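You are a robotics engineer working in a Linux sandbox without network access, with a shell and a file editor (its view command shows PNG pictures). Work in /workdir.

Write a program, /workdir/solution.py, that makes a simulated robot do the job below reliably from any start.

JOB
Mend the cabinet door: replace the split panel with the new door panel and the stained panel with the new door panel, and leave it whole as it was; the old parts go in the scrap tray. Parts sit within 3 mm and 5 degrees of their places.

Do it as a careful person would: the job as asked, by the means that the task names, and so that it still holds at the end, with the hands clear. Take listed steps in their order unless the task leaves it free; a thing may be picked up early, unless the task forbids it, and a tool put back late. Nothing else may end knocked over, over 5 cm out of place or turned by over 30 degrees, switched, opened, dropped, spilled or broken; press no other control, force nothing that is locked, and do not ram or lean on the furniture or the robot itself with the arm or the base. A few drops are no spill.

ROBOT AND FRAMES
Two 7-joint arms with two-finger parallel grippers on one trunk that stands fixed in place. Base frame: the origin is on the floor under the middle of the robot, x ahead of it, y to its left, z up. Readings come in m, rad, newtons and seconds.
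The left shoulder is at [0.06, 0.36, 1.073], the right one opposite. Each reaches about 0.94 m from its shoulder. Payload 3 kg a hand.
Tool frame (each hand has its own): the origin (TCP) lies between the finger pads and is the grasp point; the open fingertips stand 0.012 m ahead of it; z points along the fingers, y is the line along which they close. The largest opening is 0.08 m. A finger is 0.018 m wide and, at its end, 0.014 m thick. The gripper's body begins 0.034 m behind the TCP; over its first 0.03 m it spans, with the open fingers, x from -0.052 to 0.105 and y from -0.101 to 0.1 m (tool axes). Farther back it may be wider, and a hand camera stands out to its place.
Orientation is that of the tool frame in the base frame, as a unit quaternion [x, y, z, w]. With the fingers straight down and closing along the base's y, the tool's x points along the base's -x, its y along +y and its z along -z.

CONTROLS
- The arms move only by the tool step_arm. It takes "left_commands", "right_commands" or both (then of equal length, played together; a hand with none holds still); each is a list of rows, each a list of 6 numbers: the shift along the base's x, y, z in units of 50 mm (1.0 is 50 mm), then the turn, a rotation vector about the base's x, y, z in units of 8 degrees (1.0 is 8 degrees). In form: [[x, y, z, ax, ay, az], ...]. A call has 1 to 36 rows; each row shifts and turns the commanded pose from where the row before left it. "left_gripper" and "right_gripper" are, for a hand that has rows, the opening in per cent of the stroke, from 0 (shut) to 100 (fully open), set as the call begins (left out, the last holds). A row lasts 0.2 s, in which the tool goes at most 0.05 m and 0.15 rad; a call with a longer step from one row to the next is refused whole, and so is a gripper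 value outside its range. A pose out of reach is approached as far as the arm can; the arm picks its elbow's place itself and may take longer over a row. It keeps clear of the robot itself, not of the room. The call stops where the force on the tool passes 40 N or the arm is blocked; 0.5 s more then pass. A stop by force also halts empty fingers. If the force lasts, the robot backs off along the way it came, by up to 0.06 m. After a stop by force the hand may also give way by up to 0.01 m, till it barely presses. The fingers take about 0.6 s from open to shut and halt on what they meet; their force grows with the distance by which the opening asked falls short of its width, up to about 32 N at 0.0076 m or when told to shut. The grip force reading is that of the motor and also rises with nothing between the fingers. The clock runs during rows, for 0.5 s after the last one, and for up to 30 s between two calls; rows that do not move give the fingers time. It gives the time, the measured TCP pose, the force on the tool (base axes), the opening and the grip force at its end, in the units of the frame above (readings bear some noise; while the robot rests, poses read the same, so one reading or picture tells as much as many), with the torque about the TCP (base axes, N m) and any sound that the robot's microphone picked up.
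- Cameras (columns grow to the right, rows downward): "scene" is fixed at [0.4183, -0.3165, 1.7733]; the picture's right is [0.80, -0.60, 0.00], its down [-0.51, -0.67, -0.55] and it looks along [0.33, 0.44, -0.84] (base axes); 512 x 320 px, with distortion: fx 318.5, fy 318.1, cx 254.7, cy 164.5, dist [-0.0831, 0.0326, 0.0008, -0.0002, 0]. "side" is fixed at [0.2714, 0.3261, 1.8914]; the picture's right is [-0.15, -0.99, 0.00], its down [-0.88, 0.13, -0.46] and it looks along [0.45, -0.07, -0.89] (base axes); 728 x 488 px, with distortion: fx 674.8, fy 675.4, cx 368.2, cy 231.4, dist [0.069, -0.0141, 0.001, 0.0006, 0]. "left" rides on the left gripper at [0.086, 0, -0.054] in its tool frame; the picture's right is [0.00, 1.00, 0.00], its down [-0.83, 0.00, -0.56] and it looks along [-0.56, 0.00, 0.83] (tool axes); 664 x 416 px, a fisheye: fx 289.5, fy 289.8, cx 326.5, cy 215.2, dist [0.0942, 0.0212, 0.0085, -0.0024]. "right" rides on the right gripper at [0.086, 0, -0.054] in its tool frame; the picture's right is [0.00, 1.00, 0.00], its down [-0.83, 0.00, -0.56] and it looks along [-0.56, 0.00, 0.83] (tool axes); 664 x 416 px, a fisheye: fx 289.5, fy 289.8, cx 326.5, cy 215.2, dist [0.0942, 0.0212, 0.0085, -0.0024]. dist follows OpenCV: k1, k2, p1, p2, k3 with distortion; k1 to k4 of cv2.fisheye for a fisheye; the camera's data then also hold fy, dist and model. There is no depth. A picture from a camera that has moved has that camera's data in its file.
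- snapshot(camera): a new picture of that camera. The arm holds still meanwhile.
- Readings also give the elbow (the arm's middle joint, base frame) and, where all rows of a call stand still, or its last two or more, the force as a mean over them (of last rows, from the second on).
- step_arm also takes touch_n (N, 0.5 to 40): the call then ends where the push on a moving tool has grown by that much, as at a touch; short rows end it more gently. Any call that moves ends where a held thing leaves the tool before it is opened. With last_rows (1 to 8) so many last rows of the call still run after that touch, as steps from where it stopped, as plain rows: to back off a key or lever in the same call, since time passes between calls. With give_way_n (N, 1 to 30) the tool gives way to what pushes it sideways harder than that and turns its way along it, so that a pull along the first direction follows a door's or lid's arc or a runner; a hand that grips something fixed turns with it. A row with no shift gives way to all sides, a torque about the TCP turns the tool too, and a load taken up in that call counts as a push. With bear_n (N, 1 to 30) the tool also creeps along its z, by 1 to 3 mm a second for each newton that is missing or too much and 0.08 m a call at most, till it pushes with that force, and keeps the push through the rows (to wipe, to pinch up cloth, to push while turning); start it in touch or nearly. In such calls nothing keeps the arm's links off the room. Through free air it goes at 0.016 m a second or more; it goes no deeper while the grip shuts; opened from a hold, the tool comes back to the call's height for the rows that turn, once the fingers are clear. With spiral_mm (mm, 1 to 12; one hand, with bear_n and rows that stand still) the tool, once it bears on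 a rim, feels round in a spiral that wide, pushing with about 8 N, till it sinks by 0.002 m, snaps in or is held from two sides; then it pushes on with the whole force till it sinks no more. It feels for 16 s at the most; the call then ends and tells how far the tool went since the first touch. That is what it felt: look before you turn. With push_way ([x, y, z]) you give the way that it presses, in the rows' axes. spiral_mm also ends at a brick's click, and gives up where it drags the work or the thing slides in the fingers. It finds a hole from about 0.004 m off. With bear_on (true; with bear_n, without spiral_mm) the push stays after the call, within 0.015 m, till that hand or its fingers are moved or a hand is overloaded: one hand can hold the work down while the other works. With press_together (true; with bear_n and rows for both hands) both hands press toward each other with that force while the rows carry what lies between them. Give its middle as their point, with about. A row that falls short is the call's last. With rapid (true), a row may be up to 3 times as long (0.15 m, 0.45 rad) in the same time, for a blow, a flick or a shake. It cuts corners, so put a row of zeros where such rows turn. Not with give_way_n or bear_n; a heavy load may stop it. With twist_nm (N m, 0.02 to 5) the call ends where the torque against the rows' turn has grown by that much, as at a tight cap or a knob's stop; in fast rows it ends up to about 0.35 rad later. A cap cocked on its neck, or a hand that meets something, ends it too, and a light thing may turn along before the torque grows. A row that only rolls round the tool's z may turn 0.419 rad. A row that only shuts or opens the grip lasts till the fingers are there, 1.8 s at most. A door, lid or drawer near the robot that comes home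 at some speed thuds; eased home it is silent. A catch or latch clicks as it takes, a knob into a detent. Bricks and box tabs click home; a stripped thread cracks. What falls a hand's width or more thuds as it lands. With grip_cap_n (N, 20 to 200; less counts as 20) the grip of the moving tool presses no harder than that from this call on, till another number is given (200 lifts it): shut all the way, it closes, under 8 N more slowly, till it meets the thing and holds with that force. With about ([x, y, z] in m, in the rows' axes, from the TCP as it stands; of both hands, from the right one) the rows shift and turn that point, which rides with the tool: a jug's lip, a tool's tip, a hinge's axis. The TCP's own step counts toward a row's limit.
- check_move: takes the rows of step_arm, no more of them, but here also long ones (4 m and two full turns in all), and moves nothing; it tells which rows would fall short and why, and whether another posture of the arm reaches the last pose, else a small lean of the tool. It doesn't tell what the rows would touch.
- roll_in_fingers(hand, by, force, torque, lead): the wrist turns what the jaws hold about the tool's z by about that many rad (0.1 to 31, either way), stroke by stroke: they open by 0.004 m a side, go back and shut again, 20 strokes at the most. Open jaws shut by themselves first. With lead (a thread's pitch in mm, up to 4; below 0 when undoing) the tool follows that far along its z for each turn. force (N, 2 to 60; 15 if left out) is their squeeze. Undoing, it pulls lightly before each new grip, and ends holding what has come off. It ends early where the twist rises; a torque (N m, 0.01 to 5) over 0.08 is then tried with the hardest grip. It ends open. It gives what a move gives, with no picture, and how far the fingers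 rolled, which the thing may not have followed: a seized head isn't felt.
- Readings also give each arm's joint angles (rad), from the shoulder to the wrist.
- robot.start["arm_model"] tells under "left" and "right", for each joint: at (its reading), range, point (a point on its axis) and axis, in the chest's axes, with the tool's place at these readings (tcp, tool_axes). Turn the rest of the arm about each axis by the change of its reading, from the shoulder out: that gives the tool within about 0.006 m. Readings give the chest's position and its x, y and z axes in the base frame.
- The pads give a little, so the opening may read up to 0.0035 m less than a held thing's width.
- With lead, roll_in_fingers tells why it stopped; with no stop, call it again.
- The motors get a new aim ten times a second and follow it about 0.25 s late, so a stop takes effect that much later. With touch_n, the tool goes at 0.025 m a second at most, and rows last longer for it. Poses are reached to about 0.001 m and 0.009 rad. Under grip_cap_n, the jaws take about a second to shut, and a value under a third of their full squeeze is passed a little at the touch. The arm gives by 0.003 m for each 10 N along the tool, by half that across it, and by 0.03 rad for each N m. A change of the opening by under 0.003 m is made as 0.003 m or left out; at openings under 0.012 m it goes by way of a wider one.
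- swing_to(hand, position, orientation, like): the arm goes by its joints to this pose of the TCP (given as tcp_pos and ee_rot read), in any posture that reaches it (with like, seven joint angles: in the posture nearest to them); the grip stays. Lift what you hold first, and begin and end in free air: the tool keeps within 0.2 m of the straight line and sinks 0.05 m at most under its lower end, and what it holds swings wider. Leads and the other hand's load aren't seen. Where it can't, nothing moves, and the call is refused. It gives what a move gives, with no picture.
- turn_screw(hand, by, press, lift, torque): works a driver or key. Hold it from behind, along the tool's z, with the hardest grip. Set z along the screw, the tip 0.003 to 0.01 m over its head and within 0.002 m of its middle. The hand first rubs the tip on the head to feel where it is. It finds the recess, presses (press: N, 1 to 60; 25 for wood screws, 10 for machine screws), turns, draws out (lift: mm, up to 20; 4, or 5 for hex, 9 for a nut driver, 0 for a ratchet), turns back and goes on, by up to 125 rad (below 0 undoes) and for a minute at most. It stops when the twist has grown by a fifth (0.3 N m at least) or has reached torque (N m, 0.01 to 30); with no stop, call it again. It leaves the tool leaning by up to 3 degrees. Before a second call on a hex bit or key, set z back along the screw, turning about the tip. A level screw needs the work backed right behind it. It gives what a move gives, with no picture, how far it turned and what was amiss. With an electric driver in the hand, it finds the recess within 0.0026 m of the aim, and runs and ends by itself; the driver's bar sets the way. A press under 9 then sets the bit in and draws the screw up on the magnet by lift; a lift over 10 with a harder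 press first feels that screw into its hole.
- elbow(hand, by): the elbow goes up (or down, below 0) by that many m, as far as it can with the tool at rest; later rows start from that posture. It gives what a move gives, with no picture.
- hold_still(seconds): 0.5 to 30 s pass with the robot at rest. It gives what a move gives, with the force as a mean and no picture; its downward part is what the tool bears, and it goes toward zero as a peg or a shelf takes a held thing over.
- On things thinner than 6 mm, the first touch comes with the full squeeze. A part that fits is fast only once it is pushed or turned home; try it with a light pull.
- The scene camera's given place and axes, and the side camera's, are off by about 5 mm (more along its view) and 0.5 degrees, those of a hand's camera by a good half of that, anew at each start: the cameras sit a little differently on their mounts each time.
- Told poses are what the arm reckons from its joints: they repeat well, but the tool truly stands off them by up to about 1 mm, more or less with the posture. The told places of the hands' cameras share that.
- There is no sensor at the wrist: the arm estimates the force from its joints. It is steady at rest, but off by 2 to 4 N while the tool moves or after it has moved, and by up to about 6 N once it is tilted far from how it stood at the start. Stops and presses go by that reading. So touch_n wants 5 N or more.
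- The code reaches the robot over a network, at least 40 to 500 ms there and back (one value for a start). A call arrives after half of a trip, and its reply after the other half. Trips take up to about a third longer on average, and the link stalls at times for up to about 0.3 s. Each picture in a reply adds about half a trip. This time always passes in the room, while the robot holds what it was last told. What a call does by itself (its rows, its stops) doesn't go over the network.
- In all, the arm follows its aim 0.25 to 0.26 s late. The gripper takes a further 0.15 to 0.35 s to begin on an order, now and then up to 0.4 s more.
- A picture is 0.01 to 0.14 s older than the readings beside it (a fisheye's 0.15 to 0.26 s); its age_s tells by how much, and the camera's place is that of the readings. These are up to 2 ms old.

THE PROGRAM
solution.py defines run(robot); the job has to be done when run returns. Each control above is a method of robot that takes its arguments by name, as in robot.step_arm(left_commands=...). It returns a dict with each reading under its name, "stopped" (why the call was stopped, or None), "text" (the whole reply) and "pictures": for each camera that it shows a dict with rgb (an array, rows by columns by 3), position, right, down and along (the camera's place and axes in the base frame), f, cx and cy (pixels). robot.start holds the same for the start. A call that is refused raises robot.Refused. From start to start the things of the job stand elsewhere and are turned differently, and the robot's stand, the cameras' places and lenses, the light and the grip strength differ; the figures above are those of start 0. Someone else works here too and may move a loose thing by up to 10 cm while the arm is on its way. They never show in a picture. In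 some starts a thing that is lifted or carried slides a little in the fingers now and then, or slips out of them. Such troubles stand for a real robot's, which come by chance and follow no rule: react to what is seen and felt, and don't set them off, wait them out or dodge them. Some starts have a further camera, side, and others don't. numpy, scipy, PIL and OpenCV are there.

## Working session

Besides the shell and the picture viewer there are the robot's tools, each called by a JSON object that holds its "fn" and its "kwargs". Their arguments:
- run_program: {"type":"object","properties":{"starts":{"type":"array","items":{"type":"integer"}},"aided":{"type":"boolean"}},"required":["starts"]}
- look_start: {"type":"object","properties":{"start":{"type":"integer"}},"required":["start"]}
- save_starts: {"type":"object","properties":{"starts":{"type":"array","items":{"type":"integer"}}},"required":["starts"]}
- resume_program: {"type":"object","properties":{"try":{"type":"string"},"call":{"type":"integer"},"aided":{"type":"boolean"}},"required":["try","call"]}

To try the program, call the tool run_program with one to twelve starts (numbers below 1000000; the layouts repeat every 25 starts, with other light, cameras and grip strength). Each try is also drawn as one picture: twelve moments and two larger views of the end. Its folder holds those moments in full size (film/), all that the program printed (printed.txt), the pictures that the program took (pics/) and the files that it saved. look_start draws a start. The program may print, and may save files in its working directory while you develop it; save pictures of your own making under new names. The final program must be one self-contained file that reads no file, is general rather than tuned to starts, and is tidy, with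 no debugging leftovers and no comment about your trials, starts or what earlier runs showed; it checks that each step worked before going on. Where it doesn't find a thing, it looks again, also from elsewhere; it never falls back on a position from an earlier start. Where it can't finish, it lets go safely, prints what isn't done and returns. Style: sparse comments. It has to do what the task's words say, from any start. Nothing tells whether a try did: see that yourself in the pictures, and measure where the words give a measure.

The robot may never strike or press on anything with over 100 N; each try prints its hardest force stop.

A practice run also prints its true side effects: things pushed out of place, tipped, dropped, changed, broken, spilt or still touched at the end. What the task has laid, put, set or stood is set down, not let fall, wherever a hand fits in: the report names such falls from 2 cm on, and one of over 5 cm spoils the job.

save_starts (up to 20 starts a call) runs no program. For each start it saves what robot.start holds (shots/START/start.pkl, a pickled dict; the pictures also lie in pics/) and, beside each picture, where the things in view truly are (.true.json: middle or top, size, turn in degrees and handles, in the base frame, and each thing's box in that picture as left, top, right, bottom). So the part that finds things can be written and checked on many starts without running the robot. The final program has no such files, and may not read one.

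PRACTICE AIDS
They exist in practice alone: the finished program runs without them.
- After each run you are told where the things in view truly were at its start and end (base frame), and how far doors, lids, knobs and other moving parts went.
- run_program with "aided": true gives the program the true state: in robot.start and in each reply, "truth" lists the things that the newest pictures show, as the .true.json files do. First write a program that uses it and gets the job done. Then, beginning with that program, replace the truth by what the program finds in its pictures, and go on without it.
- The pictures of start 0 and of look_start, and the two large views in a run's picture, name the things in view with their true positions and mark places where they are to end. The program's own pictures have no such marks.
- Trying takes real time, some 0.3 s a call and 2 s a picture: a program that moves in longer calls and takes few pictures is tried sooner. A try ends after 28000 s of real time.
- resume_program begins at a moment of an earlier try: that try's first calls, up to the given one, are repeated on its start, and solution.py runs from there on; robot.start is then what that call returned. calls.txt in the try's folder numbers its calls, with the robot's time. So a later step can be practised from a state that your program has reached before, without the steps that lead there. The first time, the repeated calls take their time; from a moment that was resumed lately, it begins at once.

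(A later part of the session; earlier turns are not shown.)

```bash
cd /workdir; cat src/a_geom.py src/b_vision.py
```

```text
"""Mend the panelled cabinet door.

The left arm draws the pegs, lifts the top rail off, swaps the damaged panels and closes
the door again. The right hand serves as a second camera. Every part is located by fitting
its outline to the hand cameras' pictures.
"""
from contextlib import suppress
from heapq import heappop, heappush
from itertools import product, takewhile

import cv2
import numpy as np
from scipy.ndimage import minimum_filter
from scipy.spatial import ConvexHull
from scipy.spatial.transform import Rotation


class Trouble(Exception):
    """A step that cannot be carried out."""


class Miss(Trouble):
    """A step that went wrong and may be tried again."""


# ---------------------------------------------------------------- geometry

def shift(x=0.0, y=0.0, z=0.0):
    T = np.eye(4)
    T[:3, 3] = x, y, z
    return T


def turn(axis, degrees):
    T = np.eye(4)
    T[:3, :3] = Rotation.from_euler(axis, degrees, degrees=True).as_matrix()
    return T


def nudge(six):
    T = shift(*six[:3])
    T[:3, :3] = Rotation.from_rotvec(six[3:]).as_matrix()
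    return T


def six_of(T):
    return np.r_[T[:3, 3], Rotation.from_matrix(T[:3, :3]).as_rotvec()]


def carry(T, points):
    return np.asarray(points, float) @ T[:3, :3].T + T[:3, 3]


def unit(v):
    return v / (np.linalg.norm(v, axis=-1, keepdims=True) + 1e-12)


def heading(T):
    return np.degrees(np.arctan2(T[1, 0], T[0, 0]))


def level(T):
    return shift(*T[:3, 3]) @ turn("z", heading(T))


def raised(T, by):
    return shift(z=by) @ T


def blend(A, B, share):
    T = A @ nudge(np.r_[0, 0, 0, share * six_of(inv(A) @ B)[3:]])
    T[:3, 3] += share * (B[:3, 3] - A[:3, 3])
    return T


def apart(A, B):
    """Distance in m and angle in degrees between two poses."""
    d = six_of(inv(A) @ B)
    return np.linalg.norm(d[:3]), np.degrees(np.linalg.norm(d[3:]))


def wiggle(start, goal, first, second):
    """Poses from start to goal, three times round an ellipse with the two given half axes."""
    turns = np.linspace(0, 6 * np.pi, 23)[1:-1]
    return [shift(*np.cos(a) * np.array(first) + np.sin(a) * np.array(second)) @ blend(start, goal, a / (6 * np.pi))
            for a in turns] + [goal]


def lattice(*axes):
    return np.array(list(product(*[np.atleast_1d(a) for a in axes])), float)


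inv = np.linalg.inv


class Solid:
    """A convex body of one colour."""

    def __init__(self, corners, colour, spacing=0.004):
        self.corners, self.colour = np.asarray(corners, float), colour
        hull = ConvexHull(self.corners)
        self.planes = np.unique(hull.equations.round(7), axis=0)
        self.middle = self.corners.mean(0)
        self.radius = np.linalg.norm(self.corners - self.middle, axis=1).max()
        rows = []
        for i, others in enumerate(hull.neighbors):
            for j in others[others > i]:
                m, n = hull.equations[[i, j], :3]
                if m @ n < 0.9999:
                    a, b = self.corners[np.intersect1d(hull.simplices[i], hull.simplices[j])]
                    count = int(np.ceil(np.linalg.norm(b - a) / spacing))
                    rows += [[a + (b - a) * (k + 0.5) / count, unit(b - a), m, n] for k in range(count)]
        self.edges = np.array(rows)

    def outside(self, points):
        return (points @ self.planes[:, :3].T + self.planes[:, 3]).max(-1)

    def hit(self, origin, rays):
        slope = rays @ self.planes[:, :3].T
        t = -(self.planes[:, :3] @ origin + self.planes[:, 3]) / np.where(slope == 0, 1e-12, slope)
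        enter = np.where(slope < 0, t, 0).max(1)
        return np.where((0 < enter) & (enter < np.where(slope >= 0, t, np.inf).min(1)), enter, np.inf)


def box(x, y, z, colour, spacing=0.004):
    spans = [(-s, s) if np.isscalar(s) else s for s in (x, y, z)]
    return Solid(lattice(*spans), colour, spacing)


def lathe(profile, colour):
    angles = np.arange(12) * np.pi / 6 + np.pi / 12
    return Solid([(x, r * np.cos(a), r * np.sin(a)) for x, r in profile for a in angles], colour, 0.002)


class Thing:
    """Solids at a pose, which follows the base that they rest on."""

    def __init__(self, solids, local, base=None):
        self.solids, self.local, self.base = solids, local, base

    @property
    def pose(self):
        return self.local if self.base is None else self.base.pose @ self.local

    @pose.setter
    def pose(self, pose):
        self.local = pose if self.base is None else inv(self.base.pose) @ pose

    def rest_on(self, base):
        self.base, self.pose = base, self.pose

    def points(self):
        return carry(self.pose, np.concatenate([s.corners for s in self.solids]))


def room(movers, things):
    """The narrowest gap between two groups of things, up to 5 cm."""
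    least = 0.05
    for a, b in product(movers, things):
        into_b = inv(b.pose) @ a.pose
        for s, t in product(a.solids, b.solids):
            if t.outside(carry(into_b, s.middle)) - s.radius < least and s.outside(carry(inv(into_b), t.middle)) - t.radius < least:
                least = min(least, t.outside(carry(into_b, s.edges[:, 0])).min(),
                            s.outside(carry(inv(into_b), t.edges[:, 0])).min())
    return least


def room_among(things, points):
    return min(s.outside(carry(inv(t.pose), points)).min(initial=0.05) for t in things for s in t.solids)


# The parts' own axes: x through the door (away from the robot), y along it, z up.
SIDES = (1, -1)
PITCH = 0.1013
TABLE_Z = -0.102
RAIL_SEAT = shift(z=0.069)
PANEL_SEATS = [shift(0, k * PITCH, -0.0005) for k in (1, 0, -1)]
PEG_SEATS = [shift(-0.0105, s * 0.159, 0.069) for s in SIDES]
PANEL_HALF = np.array([0.006, 0.043, 0.0545])
PEG_REST = 0.0074

CHEEKS = [(0.0035, 0.0105), (-0.0105, -0.0035)]
FRAME = ([box(c, (s * 0.138, s * 0.18), (-0.09, 0.0893), "red") for c in CHEEKS for s in SIDES]
         + [box(c, (s * 0.0367, s * 0.0647), (-0.048, 0.0473), "red") for c in CHEEKS for s in SIDES]
         + [box(c, 0.138, (-0.09, -0.048), "red") for c in CHEEKS]
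         + [box(0.0035, (s * 0.145, s * 0.18), (-0.09, 0.048), "red") for s in SIDES]
         + [box(0.0033, (s * 0.0437, s * 0.0577), (-0.054, 0.0533), "red") for s in SIDES]
         + [box(0.0035, 0.145, (-0.09, -0.055), "red")])
JIG = ([box(0.052, 0.2, (TABLE_Z, -0.09), "jig", 0.01)]
       + [box(0.048, (s * 0.095, s * 0.2), (-0.09, -0.06), "jig", 0.01) for s in SIDES])
RAIL = ([box(0.0105, 0.138, 0.0205, "red")]
        + [box(0.0033, (s * 0.145, s * 0.18), 0.0205, "red", 0.003) for s in SIDES]
        + [box(0.0033, 0.145, (-0.014, 0.0205), "red")])
PANEL = [box(0.003, 0.043, 0.0545, "pale", 0.003),
         Solid(np.r_[lattice((-0.003, 0.003), (-0.031, 0.031), (-0.0425, 0.0425)),
                     lattice((-0.006, 0.006), (-0.025, 0.025), (-0.0365, 0.0365))], "pale")]
PEG = [lathe([(-0.0195, 0.0044), (-0.0155, 0.0077), (-0.0007, 0.0077), (0, 0.007)], "brown"),
       lathe([(0, 0.004), (0.0185, 0.004), (0.0205, 0.003)], "brown")]
STAND = [box(x, 0.055, (0, 0.048), "tan") for x in ((-0.055, -0.037), 0.023, (0.037, 0.055))]
STAND_SEATS = [shift(x, 0, 0.0625) for x in (-0.03, 0.03)]
TRAY = ([box((s * 0.082, s * 0.09), 0.108, (0, 0.035), "tray") for s in SIDES]
        + [box(0.09, (s * 0.1, s * 0.108), (0, 0.035), "tray") for s in SIDES]
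        + [box(0.09, 0.108, (0, 0.006), "tray")])
TRAY_FLOOR = 0.006
BENCH_EDGE = -0.16
BENCH = [box((BENCH_EDGE, 0.4), 0.8, (-0.05, 0), "bench", 0.02)]

PAD_X, PAD_Z = (-0.0095, 0.0085), (-0.0045, 0.0104)
FINGERS = [[box(PAD_X, (0, s * 0.0092), PAD_Z, "black", 0.002),
            box(PAD_X, (s * 0.0092, s * 0.0145), PAD_Z, "metal"),
            Solid(np.r_[lattice(PAD_X, (s * 0.0092, s * 0.0145), PAD_Z[0]),
                        lattice((-0.0125, 0.0125), (s * 0.018, s * 0.03), -0.034)], "metal")] for s in SIDES]
PALM = [box(0.026, 0.102, (-0.105, -0.034), "metal", 0.008),
        box((-0.052, -0.026), 0.02, (-0.085, -0.044), "metal", 0.008),
        box((0.074, 0.107), 0.014, (-0.085, -0.045), "metal", 0.008),
        box((0.026, 0.074), 0.008, (-0.1, -0.066), "metal", 0.008),
        box(0.048, 0.048, (-0.26, -0.1), "metal", 0.01)]
# The wrist's axes: x towards the shoulder, z away from the hand.
WRIST = [Solid([(x, y, z) for x, z in ((-0.045, -0.049), (0.11, -0.049), (0.2, 0), (0.2, 0.09), (-0.045, 0.06))
                for y in (-0.06, 0.13)], "metal", 0.02)]
DOWN = turn("y", 180)
CAMERA = shift(0.0862, 0, -0.0541) @ turn("y", -34.25) @ turn("z", 90)


def hand_things(tool, gap):
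    return [Thing(f, tool @ shift(y=s * gap / 2)) for f, s in zip(FINGERS, SIDES)] + [Thing(PALM, tool)]


def cast(origin, rays, things):
    """Range and colour of the first solid that each ray meets."""
    ranges, colours = np.full(len(rays), np.inf), np.full(len(rays), "", "U8")
    for thing in things:
        back = inv(thing.pose)
        start, local = carry(back, origin), rays @ back[:3, :3].T
        for solid in thing.solids:
            towards = solid.middle - start
            near = np.flatnonzero(towards @ towards - (local @ towards) ** 2 < solid.radius ** 2)
            t = solid.hit(start, local[near])
            first = t < ranges[near]
            ranges[near[first]], colours[near[first]] = t[first], solid.colour
    return ranges, colours


# ---------------------------------------------------------------- pictures

BENCH_RGB = np.array([105.0, 127.0, 102.0])
WOODS = ["pale", "jig", "tan", "tray"]
# Backdrops that a colour cannot be told from; "" is the floor.
ALIKE = {"red": ["red", "brown"], "brown": ["red", "brown"], "bench": WOODS + ["red", "brown"], "pale": WOODS + [""]}
METRIC = np.repeat([0.001, np.pi / 180], 3)


def above(value, limit, width):
    return np.clip(0.5 + (value - limit) / (2 * width), 0, 1)


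def likeness(rgb, colour):
    """How much balanced pixels look like a material, from 0 to 1."""
    r, g, b = np.moveaxis(np.log(rgb + 4), -1, 0)
    rg, gb, light = r - g, g - b, rgb[..., 1] / BENCH_RGB[1]
    if colour == "bench":
        return above(-rg, 0.06, 0.04) * above(gb, 0.07, 0.04)
    if colour == "red":
        return above(rg, 0.37, 0.06) * above(gb + 0.4 * np.minimum(light, 1), 0.53, 0.06)
    if colour == "brown":
        shade = np.maximum(0.5 - light, 0)
        return (above(rg + 0.3 * shade, 0.13, 0.06) * above(0.3 * shade - gb, -0.40, 0.06)
                * above(rg - gb + 0.9 * shade, -0.09, 0.05) * above(-light, -0.85, 0.1))
    if colour == "pale":
        return above(rg, -0.03, 0.04) * above(-rg - gb, -0.5, 0.06) * above(gb, 0.08, 0.05) * above(light, 0.5, 0.1)
    if colour == "tan":
        return above(rg + gb, 0.5, 0.06) * above(-rg, -0.39, 0.05) * above(gb - rg, 0.05, 0.05)
    if colour == "wood":
        return above(rg, -0.03, 0.04) * above(-rg, -0.39, 0.05) * above(gb, 0.08, 0.05) * above(light, 0.45, 0.1)
    if colour == "tray":
        return above(rg, -0.07, 0.04) * above(-rg, -0.24, 0.05) * above(light, 0.6, 0.15)
    return above(-light, -0.62, 0.15) * above(-np.hypot(rg, gb), -0.2, 0.06)


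class View:
    """A hand camera's picture, with both hands as they stood."""

    def __init__(self, picture, mount, gap, others):
        self.picture, self.mount, self.others = picture, mount, others
        self.told = shift(*picture["position"])
        self.told[:3, :3] = Rotation.from_matrix(
            np.column_stack([picture[k] for k in ("right", "down", "along")])).as_matrix()
        self.tool = self.told @ inv(CAMERA)
        self.hands = hand_things(self.tool, gap)
        raw = cv2.GaussianBlur(np.asarray(picture["rgb"], np.float32), (0, 0), 0.7)
        self.size = np.array(raw.shape[1::-1])
        bench = raw[likeness(raw, "bench") > 0.9]
        gain = BENCH_RGB / np.median(bench, axis=0) if len(bench) > 3000 else np.ones(3)
        self.rgb = raw * gain.astype(np.float32)
        self.maps = {}

    @property
    def pose(self):
        return self.told @ self.mount.pose

    def _radius(self, angle):
        return angle * np.polyval(np.r_[self.picture["dist"][::-1], 1], angle ** 2)

    def pixels(self, local):
        c = self.picture
        r = np.hypot(local[..., 0], local[..., 1]) + 1e-12
        scale = self._radius(np.minimum(np.arctan2(r, local[..., 2]), 1.5)) / r
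        return np.stack([c["cx"] + c["f"] * scale * local[..., 0], c["cy"] + c["fy"] * scale * local[..., 1]], -1)

    def project(self, points):
        return self.pixels(carry(inv(self.pose), points))

    def rays(self, pixels):
        c = self.picture
        xy = (pixels - [c["cx"], c["cy"]]) / [c["f"], c["fy"]]
        table = np.linspace(0, 1.5, 600)
        angle = np.interp(np.linalg.norm(xy, axis=-1), self._radius(table), table)[..., None]
        return np.concatenate([unit(xy) * np.sin(angle), np.cos(angle)], -1) @ self.pose[:3, :3].T

    def covers(self, pixels, margin=0):
        c = self.picture
        return (((pixels > margin) & (pixels < self.size - 1 - margin)).all(-1)
                & (np.linalg.norm(pixels - [c["cx"], c["cy"]], axis=-1) < 1.15 * c["f"]))

    def sample(self, pixels):
        return cv2.remap(self.rgb, pixels.astype(np.float32), None, cv2.INTER_LINEAR, borderMode=cv2.BORDER_REPLICATE)

    def map(self, colour):
        if colour not in self.maps:
            self.maps[colour] = likeness(self.rgb, colour)
        return self.maps[colour]

    def backdrop(self, things):
        """For every third pixel, the range and the colour of the known thing that it shows."""
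        rows, columns = (np.arange(1, n + 2, 3) for n in self.size[::-1])
        found = cast(self.pose[:3, 3], self.rays(lattice(rows, columns)[:, ::-1]), self.hands + self.others + things)
        return [a.reshape(len(rows), -1) for a in found]

    def outline(self, thing, scene):
        """Points of a thing's visible outline, in its own axes, with their outward normals in the picture."""
        edges = np.concatenate([s.edges for s in thing.solids])
        eye = carry(inv(thing.pose), self.pose[:3, 3])
        facing = np.einsum("nkj,nj->nk", edges[:, 2:], eye - edges[:, 0]) > 0
        edges = edges[facing[:, 0] != facing[:, 1]]
        at, ahead, out = (self.project(carry(thing.pose, edges[:, 0] + d))
                          for d in (0, 1e-4 * edges[:, 1], 1e-4 * (edges[:, 2] + edges[:, 3])))
        normals = unit(ahead - at)[:, ::-1] * [1, -1]
        normals *= np.sign(np.sum(normals * (out - at), 1))[:, None]
        keep = self.covers(at, 4)
        points, at, normals = edges[keep, 0], at[keep], normals[keep]
        things = [t for t in self.hands + self.others + scene if t is not thing] + [thing]
        rays = self.rays(np.r_[at - 1.5 * normals, at + 2 * normals, at + 0.3 * normals])
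        ranges, colours = (a.reshape(3, -1) for a in cast(self.pose[:3, 3], rays, things))
        own, reach = thing.solids[0].colour, np.linalg.norm(points - eye, axis=1)
        keep = (colours[0] == own) & (colours[1:] != own).all(0) & (ranges[1:] > reach - 0.003).all(0)
        return points[keep], normals[keep]

    def borders(self, pixels, normals, colour, reach):
        """Where, along each normal, the colour ends; and whether such a place was found."""
        steps = np.arange(-reach - 2.5, reach + 2.6, 0.5)
        line = pixels[:, None] + steps[:, None] * normals[:, None]
        aside = 1.2 * normals[:, None, ::-1] * [1, -1]
        rgb = (self.sample(line - aside) + self.sample(line) + self.sample(line + aside)) / 3
        own = likeness(rgb, colour)
        slope = np.linalg.norm(rgb[:, 2:] - rgb[:, :-2], axis=-1)
        before, peak, after = slope[:, 3:-5], slope[:, 4:-4], slope[:, 5:-3]
        change = np.maximum(own[:, 2:-8], own[:, :-10]) - np.minimum(own[:, 8:-2], own[:, 10:])
        if colour == "pale":  # On other pale wood a panel shows by being lighter.
            light = np.log(rgb.sum(-1) + 1)
            change = np.maximum(change, own[:, :-10] * np.clip(4 * (light[:, 2:-8] - light[:, 8:-2]), 0, 0.5))
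        strong = np.minimum(4 + 0.1 * rgb[:, 5:-5].mean(-1), 15)
        merit = np.minimum(peak / strong, 1) * change * (peak >= before) * (peak > after) * (peak > 3)
        best = (merit * np.exp(-0.7 * (steps[5:-5] / reach) ** 2)).argmax(1)
        a, b, c, merit = (m[np.arange(len(best)), best] for m in (before, peak, after, merit))
        return steps[5:-5][best] + 0.25 * np.clip((a - c) / (a - 2 * b + c - 1e-9), -1, 1), merit > 0.15


def fit(pairs, free, scene, reaches=(8, 5, 3, 2, 2)):
    """Move the free things (and camera mounts) till the outlines match the pictures.

    pairs lists (view, thing); free gives each movable a spread (mm and degrees, own axes).
    Returns, for each pair, how many outline points matched and how many were in view.
    """
    movers = list(free)
    first = [m.pose for m in movers]
    spread = np.concatenate([free[m] * METRIC for m in movers])
    x = np.zeros(len(spread))

    def place(x):
        for mover, pose, six in zip(movers, first, (x * spread).reshape(-1, 6)):
            mover.pose = pose @ nudge(six)

    for reach in reaches:
        marks, tally = [], []
        for view, thing in pairs:
            points, normals = view.outline(thing, scene)
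            if len(points):
                at = view.project(carry(thing.pose, points))
                offsets, found = view.borders(at, normals, thing.solids[0].colour, reach)
                marks.append((view, thing, points[found], normals[found], (np.sum(at * normals, 1) + offsets)[found]))
            tally.append((np.sum(found & (abs(offsets) < 1.2)) if len(points) else 0, len(points)))
        if not marks:
            break

        def misses(x):
            place(x)
            return np.concatenate([np.sum(v.project(carry(t.pose, p)) * n, 1) - goal for v, t, p, n, goal in marks])

        miss = misses(x)
        slopes = np.column_stack([(misses(x + d) - miss) / 0.01 if s else 0 * miss
                                  for d, s in zip(0.01 * np.eye(len(x)), spread)])
        step = np.zeros(len(x))
        for scale in (reach, reach / 2, reach / 3, reach / 4):
            weighted = slopes.T / (1 + ((miss + slopes @ step) / scale) ** 2) ** 2 / 2
            step = -np.linalg.solve(weighted @ slopes + np.eye(len(x)), weighted @ miss + x)
        x = x + step
        place(x)
    return np.array(tally)


def agreement(views, limits, pattern, poses):
    """How well the pictures bear a pattern out at each pose, from -1 to 1.

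    A pattern lists (points, colour, sign): the points should, or should not, show that colour.
    limits give, for each view and colour, how far off a point may lie and still tell something.
    """
    scores = []
    for points, colour, sign in pattern:
        world = points @ poses[:, :3, :3].transpose(0, 2, 1) + poses[:, None, :3, 3]
        total, count = 0, 0.15 * len(points)
        for view, limit in zip(views, limits):
            local = carry(inv(view.pose), world)
            pixels = view.pixels(local)
            u, v = np.moveaxis(np.clip(pixels.round(), 0, view.size - 1).astype(int), -1, 0)
            seen = view.covers(pixels) & (np.linalg.norm(local, axis=-1) < limit[colour][v // 3, u // 3])
            total = total + (seen * (2 * view.map(colour)[v, u] - 1)).sum(1)
            count = count + seen.sum(1)
        scores.append(sign * total / count)
    return (np.mean(scores, 0) + np.min(scores, 0)) / 2


def search(views, scene, pattern, spots, turns, spread, floor=0.0, count=3):
    """The best few distinct poses for a pattern, from spots and turns that lie about spread (mm, degrees) apart."""
    limits = []
    for ranges, colours in (view.backdrop(scene) for view in views):
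        limits.append({c: minimum_filter(np.where(np.isin(colours, ALIKE.get(c, WOODS)), 0, ranges + 0.008), 3)
                       for _, c, _ in pattern})

    def rate(pattern, poses):
        sunk = np.maximum(floor - (poses[:, 2, :3] @ pattern[0][0].T).min(1) - poses[:, 2, 3], 0)
        return np.concatenate([agreement(views, limits, pattern, part)
                               for part in np.array_split(poses, len(poses) // 2000 + 1)]) - 20 * sunk

    points, colour, _ = pattern[0]
    poses = np.tile(np.eye(4), (len(spots), 1, 1))
    poses[:, :3, 3] = spots
    scores = rate([(points[np.argsort(np.linalg.norm(points[:, :2], axis=1))[:5]], colour, 1)], poses)
    keep = np.argsort(-scores)[:np.clip(np.sum(scores > -0.6), 1, 120000 // len(turns))]
    poses = (poses[keep, None] @ np.array(turns)).reshape(-1, 4, 4)
    scores = rate(pattern, poses)

    def near(poses, pose, scale):
        gaps = abs(poses - pose)
        return ((gaps[..., :3, 3].max(-1) < scale * spread[0] / 1000)
                & (gaps[..., :3, :3].max((-1, -2)) < scale * np.radians(spread[5])))

    found, chance = [], np.random.default_rng(0)
    for _ in range(count + 5):
        pose = poses[scores.argmax()]
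        scores[near(poses, pose, 1.5)] = -2
        for scale in np.geomspace(0.6, 0.08, 9):
            steps = np.r_[np.zeros((1, 6)), chance.normal(0, scale, (120, 6))] * spread * METRIC
            trials = np.tile(pose, (len(steps), 1, 1))
            trials[:, :3, :3] = Rotation.from_rotvec(steps[:, 3:]).as_matrix() @ pose[:3, :3]
            trials[:, :3, 3] += steps[:, :3]
            trial = rate(pattern, trials)
            pose = trials[trial.argmax()]
        found.append((trial.max(), pose))
    distinct = []
    for score, pose in sorted(found, key=lambda f: -f[0]):
        if score > 0.3 and not any(near(other, pose, 1) for other in distinct):
            distinct.append(pose)
    return distinct[:count]


def mesh(x, y, z):
    return lattice(*[np.linspace(*span) if isinstance(span, tuple) else span for span in (x, y, z)])


def ring(x, y, z, count=9):
    along = np.linspace(-1, 1, count)
    return np.r_[lattice((-x, x), along * y, z), lattice(along * x, (-y, y), z)]


DOOR_PATTERN = [
    (np.r_[mesh(0, (-0.165, 0.165, 12), [-0.068, 0.069]), mesh(0, [-0.159, -0.05, 0.05, 0.159], (-0.04, 0.04, 4))], "red", 1),
    (mesh(0, np.add.outer([-PITCH, 0, PITCH], [-0.02, 0.02]).ravel(), (-0.025, 0.025, 3)), "red", -1),
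    (np.r_[mesh(0, [-0.2, 0.2], (-0.06, 0.08, 6)), mesh(0.02, (-0.17, 0.17, 10), 0.108)], "red", -1)]
TRAY_PATTERN = [(np.r_[mesh((-0.06, 0.06, 3), (-0.075, 0.075, 3), 0.01), ring(0.082, 0.1, 0.028, 6)], "tray", 1),
                (ring(0.112, 0.13, 0.02), "bench", 1)]
STAND_PATTERN = [(mesh([-0.047, -0.012, 0.012, 0.047], (-0.047, 0.047, 5), [0.01, 0.042]), "wood", 1),
                 (np.r_[ring(0.075, 0.075, 0.01), ring(0.1, 0.1, 0.01, 5)], "bench", 1)]
PEG_PATTERN = [(np.r_[mesh((-0.015, -0.003, 3), (-0.004, 0.004, 3), 0), mesh((0.004, 0.017, 5), 0, 0)], "brown", 1),
               (np.r_[mesh((-0.016, 0.02, 6), [-0.013, 0.013], 0), mesh((0.012, 0.02, 3), [-0.008, 0.008], 0),
                      mesh([-0.029, 0.028], (-0.005, 0.005, 3), 0)], "brown", -1)]
RAIL_PATTERN = [(mesh(0, (-0.172, 0.172, 25), 0), "red", 1),
                (np.r_[mesh([-0.04, 0.04], (-0.17, 0.17, 6), 0), mesh([-0.004, 0.004], [-0.205, -0.195, 0.195, 0.205], 0)], "red", -1)]
PANEL_PATTERN = [(mesh((-0.048, 0.048, 5), (-0.037, 0.037, 5), 0), "pale", 1), (ring(0.066, 0.054, 0, 6), "pale", -1)]


def turns(headings, axis="x", angles=(0,), spins=(0,)):
    return [turn("z", h) @ turn(axis, a) @ turn("z", s) for h, a, s in product(headings, angles, spins)]


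# For each kind of thing: its pattern, the turns and the spread to search by, and its poses in the pattern's axes.
SEARCHES = [
    (TRAY, TRAY_PATTERN, turns(range(-90, 90, 10)), (15, 15, 0, 0, 0, 10), [np.eye(4)]),
    (STAND, STAND_PATTERN, turns(range(-45, 45, 10)), (15, 15, 0, 0, 0, 10), turns((0, 90))),
    (PEG, PEG_PATTERN, turns(range(0, 360, 20)), (4, 4, 0, 0, 0, 20), [np.eye(4)]),
    (RAIL, RAIL_PATTERN, turns(range(-90, 90, 5), "x", range(-30, 31, 6)), (12, 12, 12, 4, 4, 5),
     turns([0], "y", range(0, 360, 45))),
    (PANEL, PANEL_PATTERN, turns(range(0, 180, 15)) + turns(range(0, 360, 20), "y", range(18, 91, 18), range(0, 180, 45)),
     (14, 14, 14, 15, 15, 18), [turn("y", 90)])]


MARKED = 0.03


def marking(view, panel):
    """The share of a panel's face that is darker than the wood beside it."""
    face = mesh(-0.006, (-0.028, 0.028, 57), (-0.036, 0.036, 73))
    light = view.sample(view.project(carry(panel.pose, face)).reshape(57, 73, 2)).sum(-1)
    beside = np.minimum(np.maximum.accumulate(light), np.maximum.accumulate(light[::-1])[::-1])
    return np.mean(light < 0.85 * beside)
```

```bash
cd /workdir; cat src/c_arm.py src/dbg.py src/d_scene.py
```

```text
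# ---------------------------------------------------------------- arms

def on_its_side(tool):
    return abs(tool[2, 1]) > 0.9


def hanging(tool):
    """The pose from which a hand comes on to its side by a plain pitch, which bends the wrist the right way."""
    return shift(*tool[:3, 3]) @ turn("y", 90 * on_its_side(tool)) @ shift(*-tool[:3, 3]) @ tool


class Arm:
    def __init__(self, cell, name, side):
        self.cell, self.name, self.side = cell, name, side
        self.update()
        self.aim = self.pose
        self.mount = Thing([], np.eye(4))
        self.shoulder = np.array([0.06, side * 0.36, 1.073])
        self.park = shift(0.36, side * 0.26, 1.12) @ turn("z", -side * 20) @ turn("y", -20) @ DOWN

    def update(self):
        position, quaternion, gap, force = (np.array(self.cell.reply[f"{self.name}_{key}"], float)
                                            for key in ("tcp_pos", "ee_rot", "finger_gap", "contact_force"))
        self.pose, self.gap, self.force = shift(*position), float(gap), force
        self.pose[:3, :3] = Rotation.from_quat(quaternion).as_matrix()

    def posture(self, tool):
        """How far the wrist is from the shoulder, and the last joint's angle, at a tool pose."""
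        x, y, z = carry(inv(hanging(tool)), self.shoulder)
        return np.hypot(np.hypot(x, y) - 0.088, z + 0.207), (self.side * np.degrees(np.arctan2(y, x)) + 225) % 360 - 225

    def body(self, tool, gap):
        """The hand and the wrist at a tool pose."""
        wrist = tool @ shift(z=-0.207) @ turn("z", self.side * self.posture(tool)[1]) @ turn("x", 180)
        return hand_things(tool, gap) + [Thing(WRIST, wrist)]

    def reaches(self, tool, stretch=0.7):
        distance, angle = self.posture(tool)
        return distance < stretch and -195 < angle < 108 and hanging(tool)[2, 2] < 0.1

    def route(self, start, goals):
        """The poses from start on, with long turns split so that the wrist keeps off its stop."""
        poses = [start]
        for goal in goals:
            last = poses[-1]
            swing = self.side * (self.posture(goal)[1] - self.posture(last)[1])
            pitched = on_its_side(last) != on_its_side(goal)
            if pitched and on_its_side(last):
                poses.append(hanging(last))
            if abs(swing) > 120:
                poses.append(blend(hanging(last) @ turn("z", -swing / 2), hanging(goal) @ turn("z", swing / 2), 0.5))
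            if pitched and on_its_side(goal):
                poses.append(hanging(goal))
            poses.append(goal)
        return poses

    def rows(self, start, goal, pace):
        way = goal[:3, 3] - start[:3, 3]
        spin = Rotation.from_matrix(goal[:3, :3] @ start[:3, :3].T).as_rotvec()
        need = max(np.linalg.norm(way) / pace, np.linalg.norm(spin) / 0.13, 1e-6)
        shares = np.ones(int(np.ceil(need - 1e-9)))
        if pace > 0.01 and need > 1.5:
            shares = np.r_[0.4, np.ones(int(np.ceil(need - 0.6))), 0.4]
        return np.outer(shares / shares.sum(), np.r_[way / 0.05, np.degrees(spin) / 8])

    def move(self, *goals, pace=0.04, opening=None, wait=0, **options):
        """Go through the goals at pace m a row. True if nothing stopped the arm."""
        poses = self.route(self.aim, goals)
        rows = np.concatenate([self.rows(a, b, pace) for a, b in zip(poses, poses[1:])] + [np.zeros((wait, 6))])
        if opening is not None:
            options[f"{self.name}_gripper"] = float(np.clip(opening / 0.08 * 100, 0, 100))
        for part in np.array_split(rows, (len(rows) + 35) // 36):
            reply = self.cell.call("step_arm", **{f"{self.name}_commands": part.tolist()}, **options)
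            self.update()
            if reply["stopped"]:
                self.aim = self.pose
                return False
        self.aim = poses[-1]
        return True

    def travel(self, *goals, **options):
        """A move through free air. True if it arrived."""
        for _ in range(3):
            if not self.move(*goals, wait=1, **options):
                return False
            distance, angle = apart(self.pose, self.aim)
            if np.linalg.norm(self.force) > 12:
                return False
            if distance < 0.0015 and angle < 0.6:
                self.aim = blend(self.aim, self.pose, 0.5)
                return True
            self.aim, goals = self.pose, goals[-1:]
        return distance < 0.004 and angle < 2

    def heard(self, sound):
        return any(sound in line for line in self.cell.reply["text"].splitlines() if line.startswith("heard"))

    def grip(self, opening):
        self.move(opening=opening, wait=4)
        return self.gap

    def look(self):
        picture = self.cell.call("snapshot", camera=self.name)["pictures"][self.name]
        other = self.cell.right if self is self.cell.left else self.cell.left
        view = View(picture, self.mount, self.gap, hand_things(other.pose, other.gap))
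        self.pose = view.tool
        return view


class Cell:
    def __init__(self, robot):
        self.robot, self.reply = robot, robot.start
        self.left, self.right = Arm(self, "left", 1), Arm(self, "right", -1)

    def call(self, control, **arguments):
        try:
            self.reply = {**self.reply, **getattr(self.robot, control)(**arguments)}
        except self.robot.Refused as refusal:
            raise Trouble(f"the robot refused a call ({refusal})")
        return self.reply


# ---- development only
import pickle as _pk, sys as _sys, os as _os
_LOG = []
def note(*a):
    with open('log.txt', 'a') as f: print(*a, file=f)

_call = Cell.call
def _dbg_call(self, control, **a):
    r = _call(self, control, **a)
    fr = _sys._getframe(1); names = []
    while fr and len(names) < 6:
        n = fr.f_code.co_name
        if n not in ('call', 'run', '<listcomp>'): names.append('%s:%d' % (n, fr.f_lineno) if len(names) else n)
        if n == 'run': break
        fr = fr.f_back
    e = dict(r); e['where'] = names; e['control'] = control; e['args'] = a
    e['mounts'] = (self.left.mount.pose.copy(), self.right.mount.pose.copy())
    with open('log.pkl', 'ab') as f: _pk.dump(e, f)
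    _LOG.append(1)
    if control != 'snapshot':
        h = 'right' if 'right_commands' in a or a.get('hand') == 'right' else 'left'
        extra = [l[:110] for l in r['text'].split('\n') if not l.startswith(('left', 'right', 'chest', 'clock', 'stops so'))]
        note('#%d %.0fs' % (len(_LOG), r['clock']), '<'.join(names[1:4]), h[0], r[h + '_tcp_pos'], 'F', r[h + '_contact_force'], 'g', r[h + '_finger_gap'], *extra)
    return r
Cell.call = _dbg_call
np.set_printoptions(suppress=True, linewidth=200)
def mm(T):
    s = six_of(T); return np.r_[s[:3] * 1000, np.degrees(s[3:])].round(1)


# ---------------------------------------------------------------- the bench as seen

ALONG = turn("z", -90) @ DOWN
MOUNT_SPREAD = (3, 3, 4, 0.4, 0.4, 0.4)


def share(tally):
    matched, seen = np.sum(tally, 0)
    return matched / (seen + 10)


def best_fit(thing, poses, fitter, enough=1.0):
    """Fit a thing from each of some poses, and leave it where the fit scored best. Gives that score."""
    best = 0, thing.pose
    for tried, thing.pose in enumerate(poses, 1):
        best = max(best, (fitter(), thing.pose), key=lambda found: found[0])
        if best[0] > enough - 0.002 * tried:
            break
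    score, thing.pose = best
    return score


class Scene:
    """What stands on the bench, kept up to date from pictures, and the moves among it."""

    def __init__(self, robot):
        self.cell = Cell(robot)
        self.arm, self.eye = self.cell.left, self.cell.right
        self.door = np.eye(4)
        self.frame = Thing(FRAME, np.eye(4))
        self.rail = Thing(RAIL, RAIL_SEAT, self.frame)
        self.pegs = [Thing(PEG, seat, self.frame) for seat in PEG_SEATS]
        self.panels = [Thing(PANEL, seat, self.frame) for seat in PANEL_SEATS]
        self.jig = Thing(JIG, np.eye(4), self.frame)
        self.things = [self.frame, self.jig, self.rail, *self.pegs, *self.panels]
        self.tray, self.stand = Thing(TRAY, np.eye(4)), Thing(STAND, np.eye(4))
        self.spares = [Thing(PANEL, seat, self.stand) for seat in STAND_SEATS]
        self.held, self.held_gap = None, 0
        self.clutter = self.brink = np.zeros((0, 3))

    @property
    def bench(self):
        return level(self.door) @ shift(z=TABLE_Z)

    def without(self, *things):
        return [t for t in self.things if t not in things]

    # Moving

    def room_at(self, tool, gap, ignore=()):
        """The gap between the scene and the hand at a pose."""
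        return room(self.arm.body(tool, gap), self.without(self.held, *ignore) + [Thing(BENCH, self.bench)])

    def room_for(self, part, pose):
        return room([Thing(part.solids, pose)], self.without(part))

    def clear_height(self, part, pose, margin=0.02):
        """How far a part has to rise from a pose to be clear of everything."""
        return next((z for z in np.arange(margin, 0.25, 0.005) if self.room_for(part, raised(pose, z)) > margin), 0.25)

    def go(self, goal, opening=None):
        """Take the hand and its load to a goal, by the lowest way that is clear."""
        arm, start = self.arm, self.arm.aim

        def spare(tool):
            hand = self.room_at(tool, max(arm.gap, opening or 0))
            return min(hand, self.room_for(self.held, tool @ self.held.local) - 0.01) if self.held else hand

        def clear(first, last, ends):
            poses = arm.route(first, [last])
            between = (blend(a, b, k) for a, b in zip(poses, poses[1:])
                       for k in np.linspace(0, 1, int(np.dot(apart(a, b), (70, 0.15))) + 2))
            return all(spare(T) > min([0.015] + [gap - 0.002 + 0.2 * apart(T, end)[0] for gap, end in ends]) for T in between)

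        path = [goal]
        if not clear(start, goal, [(spare(T), T) for T in (start, goal)]):
            for z in np.arange(max(start[2, 3], goal[2, 3]), max(start[2, 3], goal[2, 3], 1.12) + 0.001, 0.015):
                path = [raised(start, z - start[2, 3]), raised(goal, z - goal[2, 3]), goal]
                if clear(*path[:2], []):
                    break
        arrived = arm.travel(*path, opening=opening)
        if not arrived:
            arm.move(raised(arm.aim, 0.03), pace=0.01)
        self.check_grip()
        if not arrived:
            raise Miss("the arm did not get where it was sent")

    def work_with(self, arm):
        if arm is not self.arm:
            self.go(self.arm.park, 0.08)
            self.arm, self.eye = arm, self.arm

    def check_grip(self):
        part = self.held
        if part and self.arm.gap < 0.003:
            self.lose(part)
            raise Miss("a part slipped out of the fingers")
        if part and part.solids is PANEL and self.arm.gap < 0.008 < self.held_gap:
            part.pose = raised(part.pose, -0.025)  # It has slid till it hangs by its thin rim.
            self.held_gap = self.arm.gap

    def lose(self, part):
        part.rest_on(None)
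        self.held, self.things = None, self.without(part)

    # Seeing

    def door_pairs(self, views):
        return [(v, t) for v in views for t in [self.frame] + [self.rail] * (self.rail.base is self.frame)]

    def look(self):
        """A picture from the working hand, with the door's pose refreshed from it."""
        view = self.arm.look()
        self.frame.pose = self.door
        fit(self.door_pairs([view]), {self.frame: (0.8, 0.8, 0.4, 0, 0.1, 0.1)}, self.things, (4, 3, 2))
        return view

    def look_at_front(self, y=0.0, distance=0.12):
        self.go(self.door @ shift(-distance, y, 0.16) @ turn("y", -30) @ DOWN, 0.08)
        return self.look()

    def find_door(self):
        spots = mesh((0.55, 0.91, 25), (-0.1, 0.65, 51), (0.78, 0.9, 9))
        for x, y, yaw in (0.55, 0.3, 0), (0.45, 0.15, 0), (0.45, 0.45, 0), (0.5, 0.3, -25):
            if self.arm.travel(shift(x, y, 1.08) @ turn("z", yaw) @ DOWN, opening=0.08):
                view = self.arm.look()
                for self.frame.pose in search([view], [], DOOR_PATTERN, spots, turns(range(-30, 31, 10)), (15, 15, 15, 0, 0, 10)):
                    tally = fit(self.door_pairs([view]), {self.frame: (15, 15, 15, 0, 0, 3)}, self.things, (16, 12, 8, 5, 3, 2))
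                    if share(tally) > 0.55:
                        return view
        raise Trouble("the door was not found")

    def calibrate(self):
        """Fit the door and the cameras' mounts to views from several sides."""
        arm, eye = self.arm, self.eye
        eye.travel(eye.park)
        views = [self.find_door()]
        for place in (shift(-0.12, 0, 0.16) @ turn("y", -30) @ DOWN, shift(-0.05, -0.08, 0.17) @ turn("z", 70) @ DOWN,
                      shift(0, 0, 0.17) @ ALONG, shift(-0.05, 0.08, 0.17) @ turn("z", -70) @ DOWN, None):
            pairs = self.door_pairs(views) + [(views[0], finger) for finger in views[0].hands[:2]]
            tally = fit(pairs, {self.frame: (8, 8, 8, 0, 0, 2), arm.mount: MOUNT_SPREAD}, self.things, (14, 10, 6, 4, 3, 2))
            self.door = self.frame.pose
            if place is not None:
                self.go(self.door @ place)
                views.append(arm.look())
        note('calib', round(share(tally), 2))
        if share(tally) < 0.6:
            raise Miss("the door does not look as it should")
        views.append(eye.look())
        fit([(views[-1], t) for t in [self.frame, self.rail] + views[-1].hands[:2]], {eye.mount: MOUNT_SPREAD},
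            self.things, (16, 12, 8, 5, 3, 2))
        return views

    def riders(self, thing):
        return [thing] + [t for t in self.spares if t.base is thing]

    def match(self, thing, views, spread=(8, 8, 0.5, 0, 0, 6)):
        """Fit a thing from where it is thought to be (spread in base axes); how well its outline bears that out."""
        base, foot, riders = thing.base, Thing([], shift(*thing.pose[:3, 3])), self.riders(thing)
        thing.rest_on(foot)
        tally = fit([(v, t) for v in views for t in riders], {foot: spread}, self.without(*riders) + riders, (12, 8, 5, 3, 2, 2))
        thing.rest_on(base)
        return share(tally)

    def berths(self, part):
        """Poses that a dropped part may have fallen into, where its colour alone does not give it away."""
        door = self.frame.pose
        if part.solids is PEG:
            return [door @ PEG_SEATS[self.pegs.index(part)] @ shift(-out) for out in (0, 0.005, 0.01, 0.015)]
        if part.solids is RAIL:
            return [raised(door @ RAIL_SEAT, z) for z in (0, 0.02, 0.04)]
        poses = [raised(door @ seat, z) for seat, z in product(PANEL_SEATS, (0, 0.05, 0.1))]
        poses += [self.stand.pose @ seat @ shift(y=y) for seat, y in product(STAND_SEATS, (-0.015, 0, 0.015))]
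        if part in self.panels:
            poses += [self.tray.pose @ shift(x, y, 0.014) @ turn("z", yaw) @ turn("y", 90)
                      for x, y, yaw in product((-0.024, 0, 0.024), (-0.048, -0.024, 0, 0.024, 0.048), range(0, 180, 30))]
        return [pose for pose in poses if room([Thing(PANEL, pose)], [t for t in self.without(part) if t.solids is PANEL
                                                                      and t.base is not self.tray]) > 0]

    def locate(self, thing, views):
        """Search the views for a thing. False leaves its pose as it was."""
        before, others = thing.pose, self.without(*self.riders(thing))
        pattern, rotations, spread, twists = next(how for solids, *how in SEARCHES if solids is thing.solids)
        step, floor, tumbles = spread[0] / 1000, self.bench[2, 3], spread[2] > 0
        spots = lattice(np.arange(0.52, 0.94, step), np.arange(-0.35, 0.85, step),
                        floor + (np.arange(0.006, 0.21, step) if tumbles else 0))
        if thing.solids is PEG:
            drops = cast(np.array([0, 0, 1000]), unit(spots - [0, 0, 1000]), [t for t in others if t.solids in (JIG, TRAY, STAND)])[0]
            spots[:, 2] = np.maximum(floor, 1000 - drops) + PEG_REST
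        bench = Thing(BENCH, self.bench)
        guesses = [pose @ twist for pose in search(views, others + [bench], pattern, spots, rotations, spread, floor) for twist in twists]
        guesses += self.berths(thing) if thing not in (self.tray, self.stand) else []

        def fitter():
            score = self.match(thing, views, (8, 8, 8, 8, 8, 8) if tumbles else (8, 8, 0.5, 0, 0, 6))
            if thing in self.panels and max(marking(view, thing) for view in views) < 2 * MARKED:
                return 0
            return score * (not tumbles or room([thing], [self.jig, bench]) > -0.005)

        score = best_fit(thing, guesses, fitter)
        note('locate', thing.solids[0].colour, len(views), round(score, 2), mm(thing.pose))
        if score < 0.55:
            thing.pose = before
        return score >= 0.55

    def hunt(self, thing):
        """Look for a thing from one place after another, beginning where it was last seen."""
        last = np.clip(carry(inv(self.bench), thing.pose[:3, 3])[1], -0.25, 0.3)
        self.things, views = self.without(*self.riders(thing)), []
        for x, y, yaw in [(-0.1, last, 0), (-0.08, last - 0.1, 70), (-0.05, last + 0.05, -80), (0.05, 0.8 * last, -90),
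                          (-0.1, 0.28, 0), (0.03, 0.3, -90), (-0.1, 0, 0), (0.03, -0.12, -90), (-0.1, -0.28, 0)]:
            self.go(self.bench @ shift(x, y, 0.3) @ turn("z", yaw) @ DOWN, None if self.held else 0.08)
            views.append(self.look())
            if (len(views) > 2 or thing.solids not in (RAIL, PANEL)) and self.locate(thing, views):
                self.things += self.riders(thing)
                return self.map_clutter(views)
        raise Trouble("a part is nowhere to be seen")

    def map_clutter(self, views):
        """Note where the bench ends, and where something unknown stands on it."""
        across = np.arange(-0.8, 0.8, 0.015)
        spots = carry(self.bench, lattice(np.arange(BENCH_EDGE + 0.02, 0.4, 0.015), across, 0)).reshape(-1, len(across), 3)
        exposed, bare = np.zeros((2, *spots.shape[:2]), bool)
        for view in views:
            pixels = view.project(spots)
            u, v = np.moveaxis(np.clip(pixels.round(), 0, view.size - 1).astype(int), -1, 0)
            exposed |= view.covers(pixels) & np.isinf(minimum_filter(view.backdrop(self.things)[0], 7)[v // 3, u // 3])
            bare |= view.covers(pixels) & (view.map("bench")[v, u] > 0.3)
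        beyond = bare.sum(0) < 0.25 * exposed.sum(0)
        self.brink = np.r_[spots[:, beyond].reshape(-1, 3), carry(self.bench, lattice(BENCH_EDGE, across, 0))]
        self.clutter = np.concatenate([spots[exposed & ~bare & ~beyond] + [0, 0, z] for z in (0.006, 0.04, 0.08)])

    def find(self, thing):
        if thing not in self.things:
            self.hunt(thing)

    def approach(self, thing, hover):
        """Go to hover(), a pose and an opening that depend on the thing, till a picture from there confirms the thing."""
        for _ in range(4):
            before = thing.pose
            self.go(*hover())
            view = self.look()
            score = 1 if thing is self.frame else self.match(thing, [view])
            distance, angle = apart(before, thing.pose)
            note('match', thing.solids[0].colour, round(score, 2), round(distance * 1000, 1), round(angle, 1))
            if score < 0.58:
                self.hunt(thing)
            elif distance < 0.008 and angle < 9:
                return view
        raise Miss("a part does not stay where it was seen")

    def survey(self, attempt):
        """Find the door, the stand and the tray."""
        self.things = self.without(self.tray, *self.riders(self.stand))
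        views = self.calibrate()
        self.go(self.bench @ shift(-0.05, 0.29, 0.29) @ DOWN)
        above_stand = self.look()
        for thing, seen_in, side in (self.stand, [views[0], above_stand], 0.3), (self.tray, [views[0], views[3], views[-1]], -0.35):
            thing.pose = self.bench @ shift(y=side)
            if self.locate(thing, seen_in):
                self.things += self.riders(thing)
            self.find(thing)

    def gauge(self, views):
        """Measure how the held part sits in the fingers; how well the last view bears that out."""
        part, start, tool = self.held, self.held.pose, self.arm.pose
        if part.solids is PEG:
            spread, guesses = (3, 0.4, 3, 0, 6, 0.7), lattice(0, (0, 0.003), (0, -12, 12))
        else:
            pinched = abs(part.local[1, :3]) > 0.7
            spread = np.r_[np.where(pinched, 0.3, 6), np.where(pinched, 5, 0.4)]
            guesses = lattice((0, -0.014, 0.014, -0.028, 0.028), (0, 0.01, -0.01, 0.02), (0, -8, 8, -20, 20, -35, 35))
        poses = [tool @ shift(aside, 0, out) @ turn("y", tip) @ inv(tool) @ start
                 for aside, out, tip in sorted(guesses, key=lambda g: np.dot(abs(g), (1, 0.5, 0.001)))]
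        score = best_fit(part, poses, lambda: share(fit([(v, part) for v in views], {part: spread}, self.things, (7, 5, 3, 2, 2))[-1:]), 0.75)
        note('gauge', round(score, 2), mm(inv(start) @ part.pose))
        if score < 0.4:
            part.pose = start
        return score >= 0.4

    def inspect(self, attempt):
        """Measure the held part against the door, with the other hand's camera in front."""
        height = self.held.pose[2, 3] - self.door[2, 3] + 0.115
        y, yaw = (-0.28, 50) if on_its_side(self.arm.pose) else (-0.12, 25)
        place = shift(-0.18, y - 0.03 * (attempt % 2), height) @ turn("z", yaw) @ turn("y", -35) @ DOWN
        self.eye.travel(level(self.door) @ place)
        views = [self.look(), self.eye.look()]
        self.eye.travel(self.eye.park)
        self.arm.update()
        self.check_grip()
        self.arm.pose = views[0].tool
        fit([(views[1], t) for t in [self.frame] + views[1].hands[:2]], {self.eye.mount: (1.5, 1.5, 1.5, 0.3, 0.3, 0.3)}, self.things)
        if not self.gauge(views):
            raise Miss("the held part cannot be made out")
```

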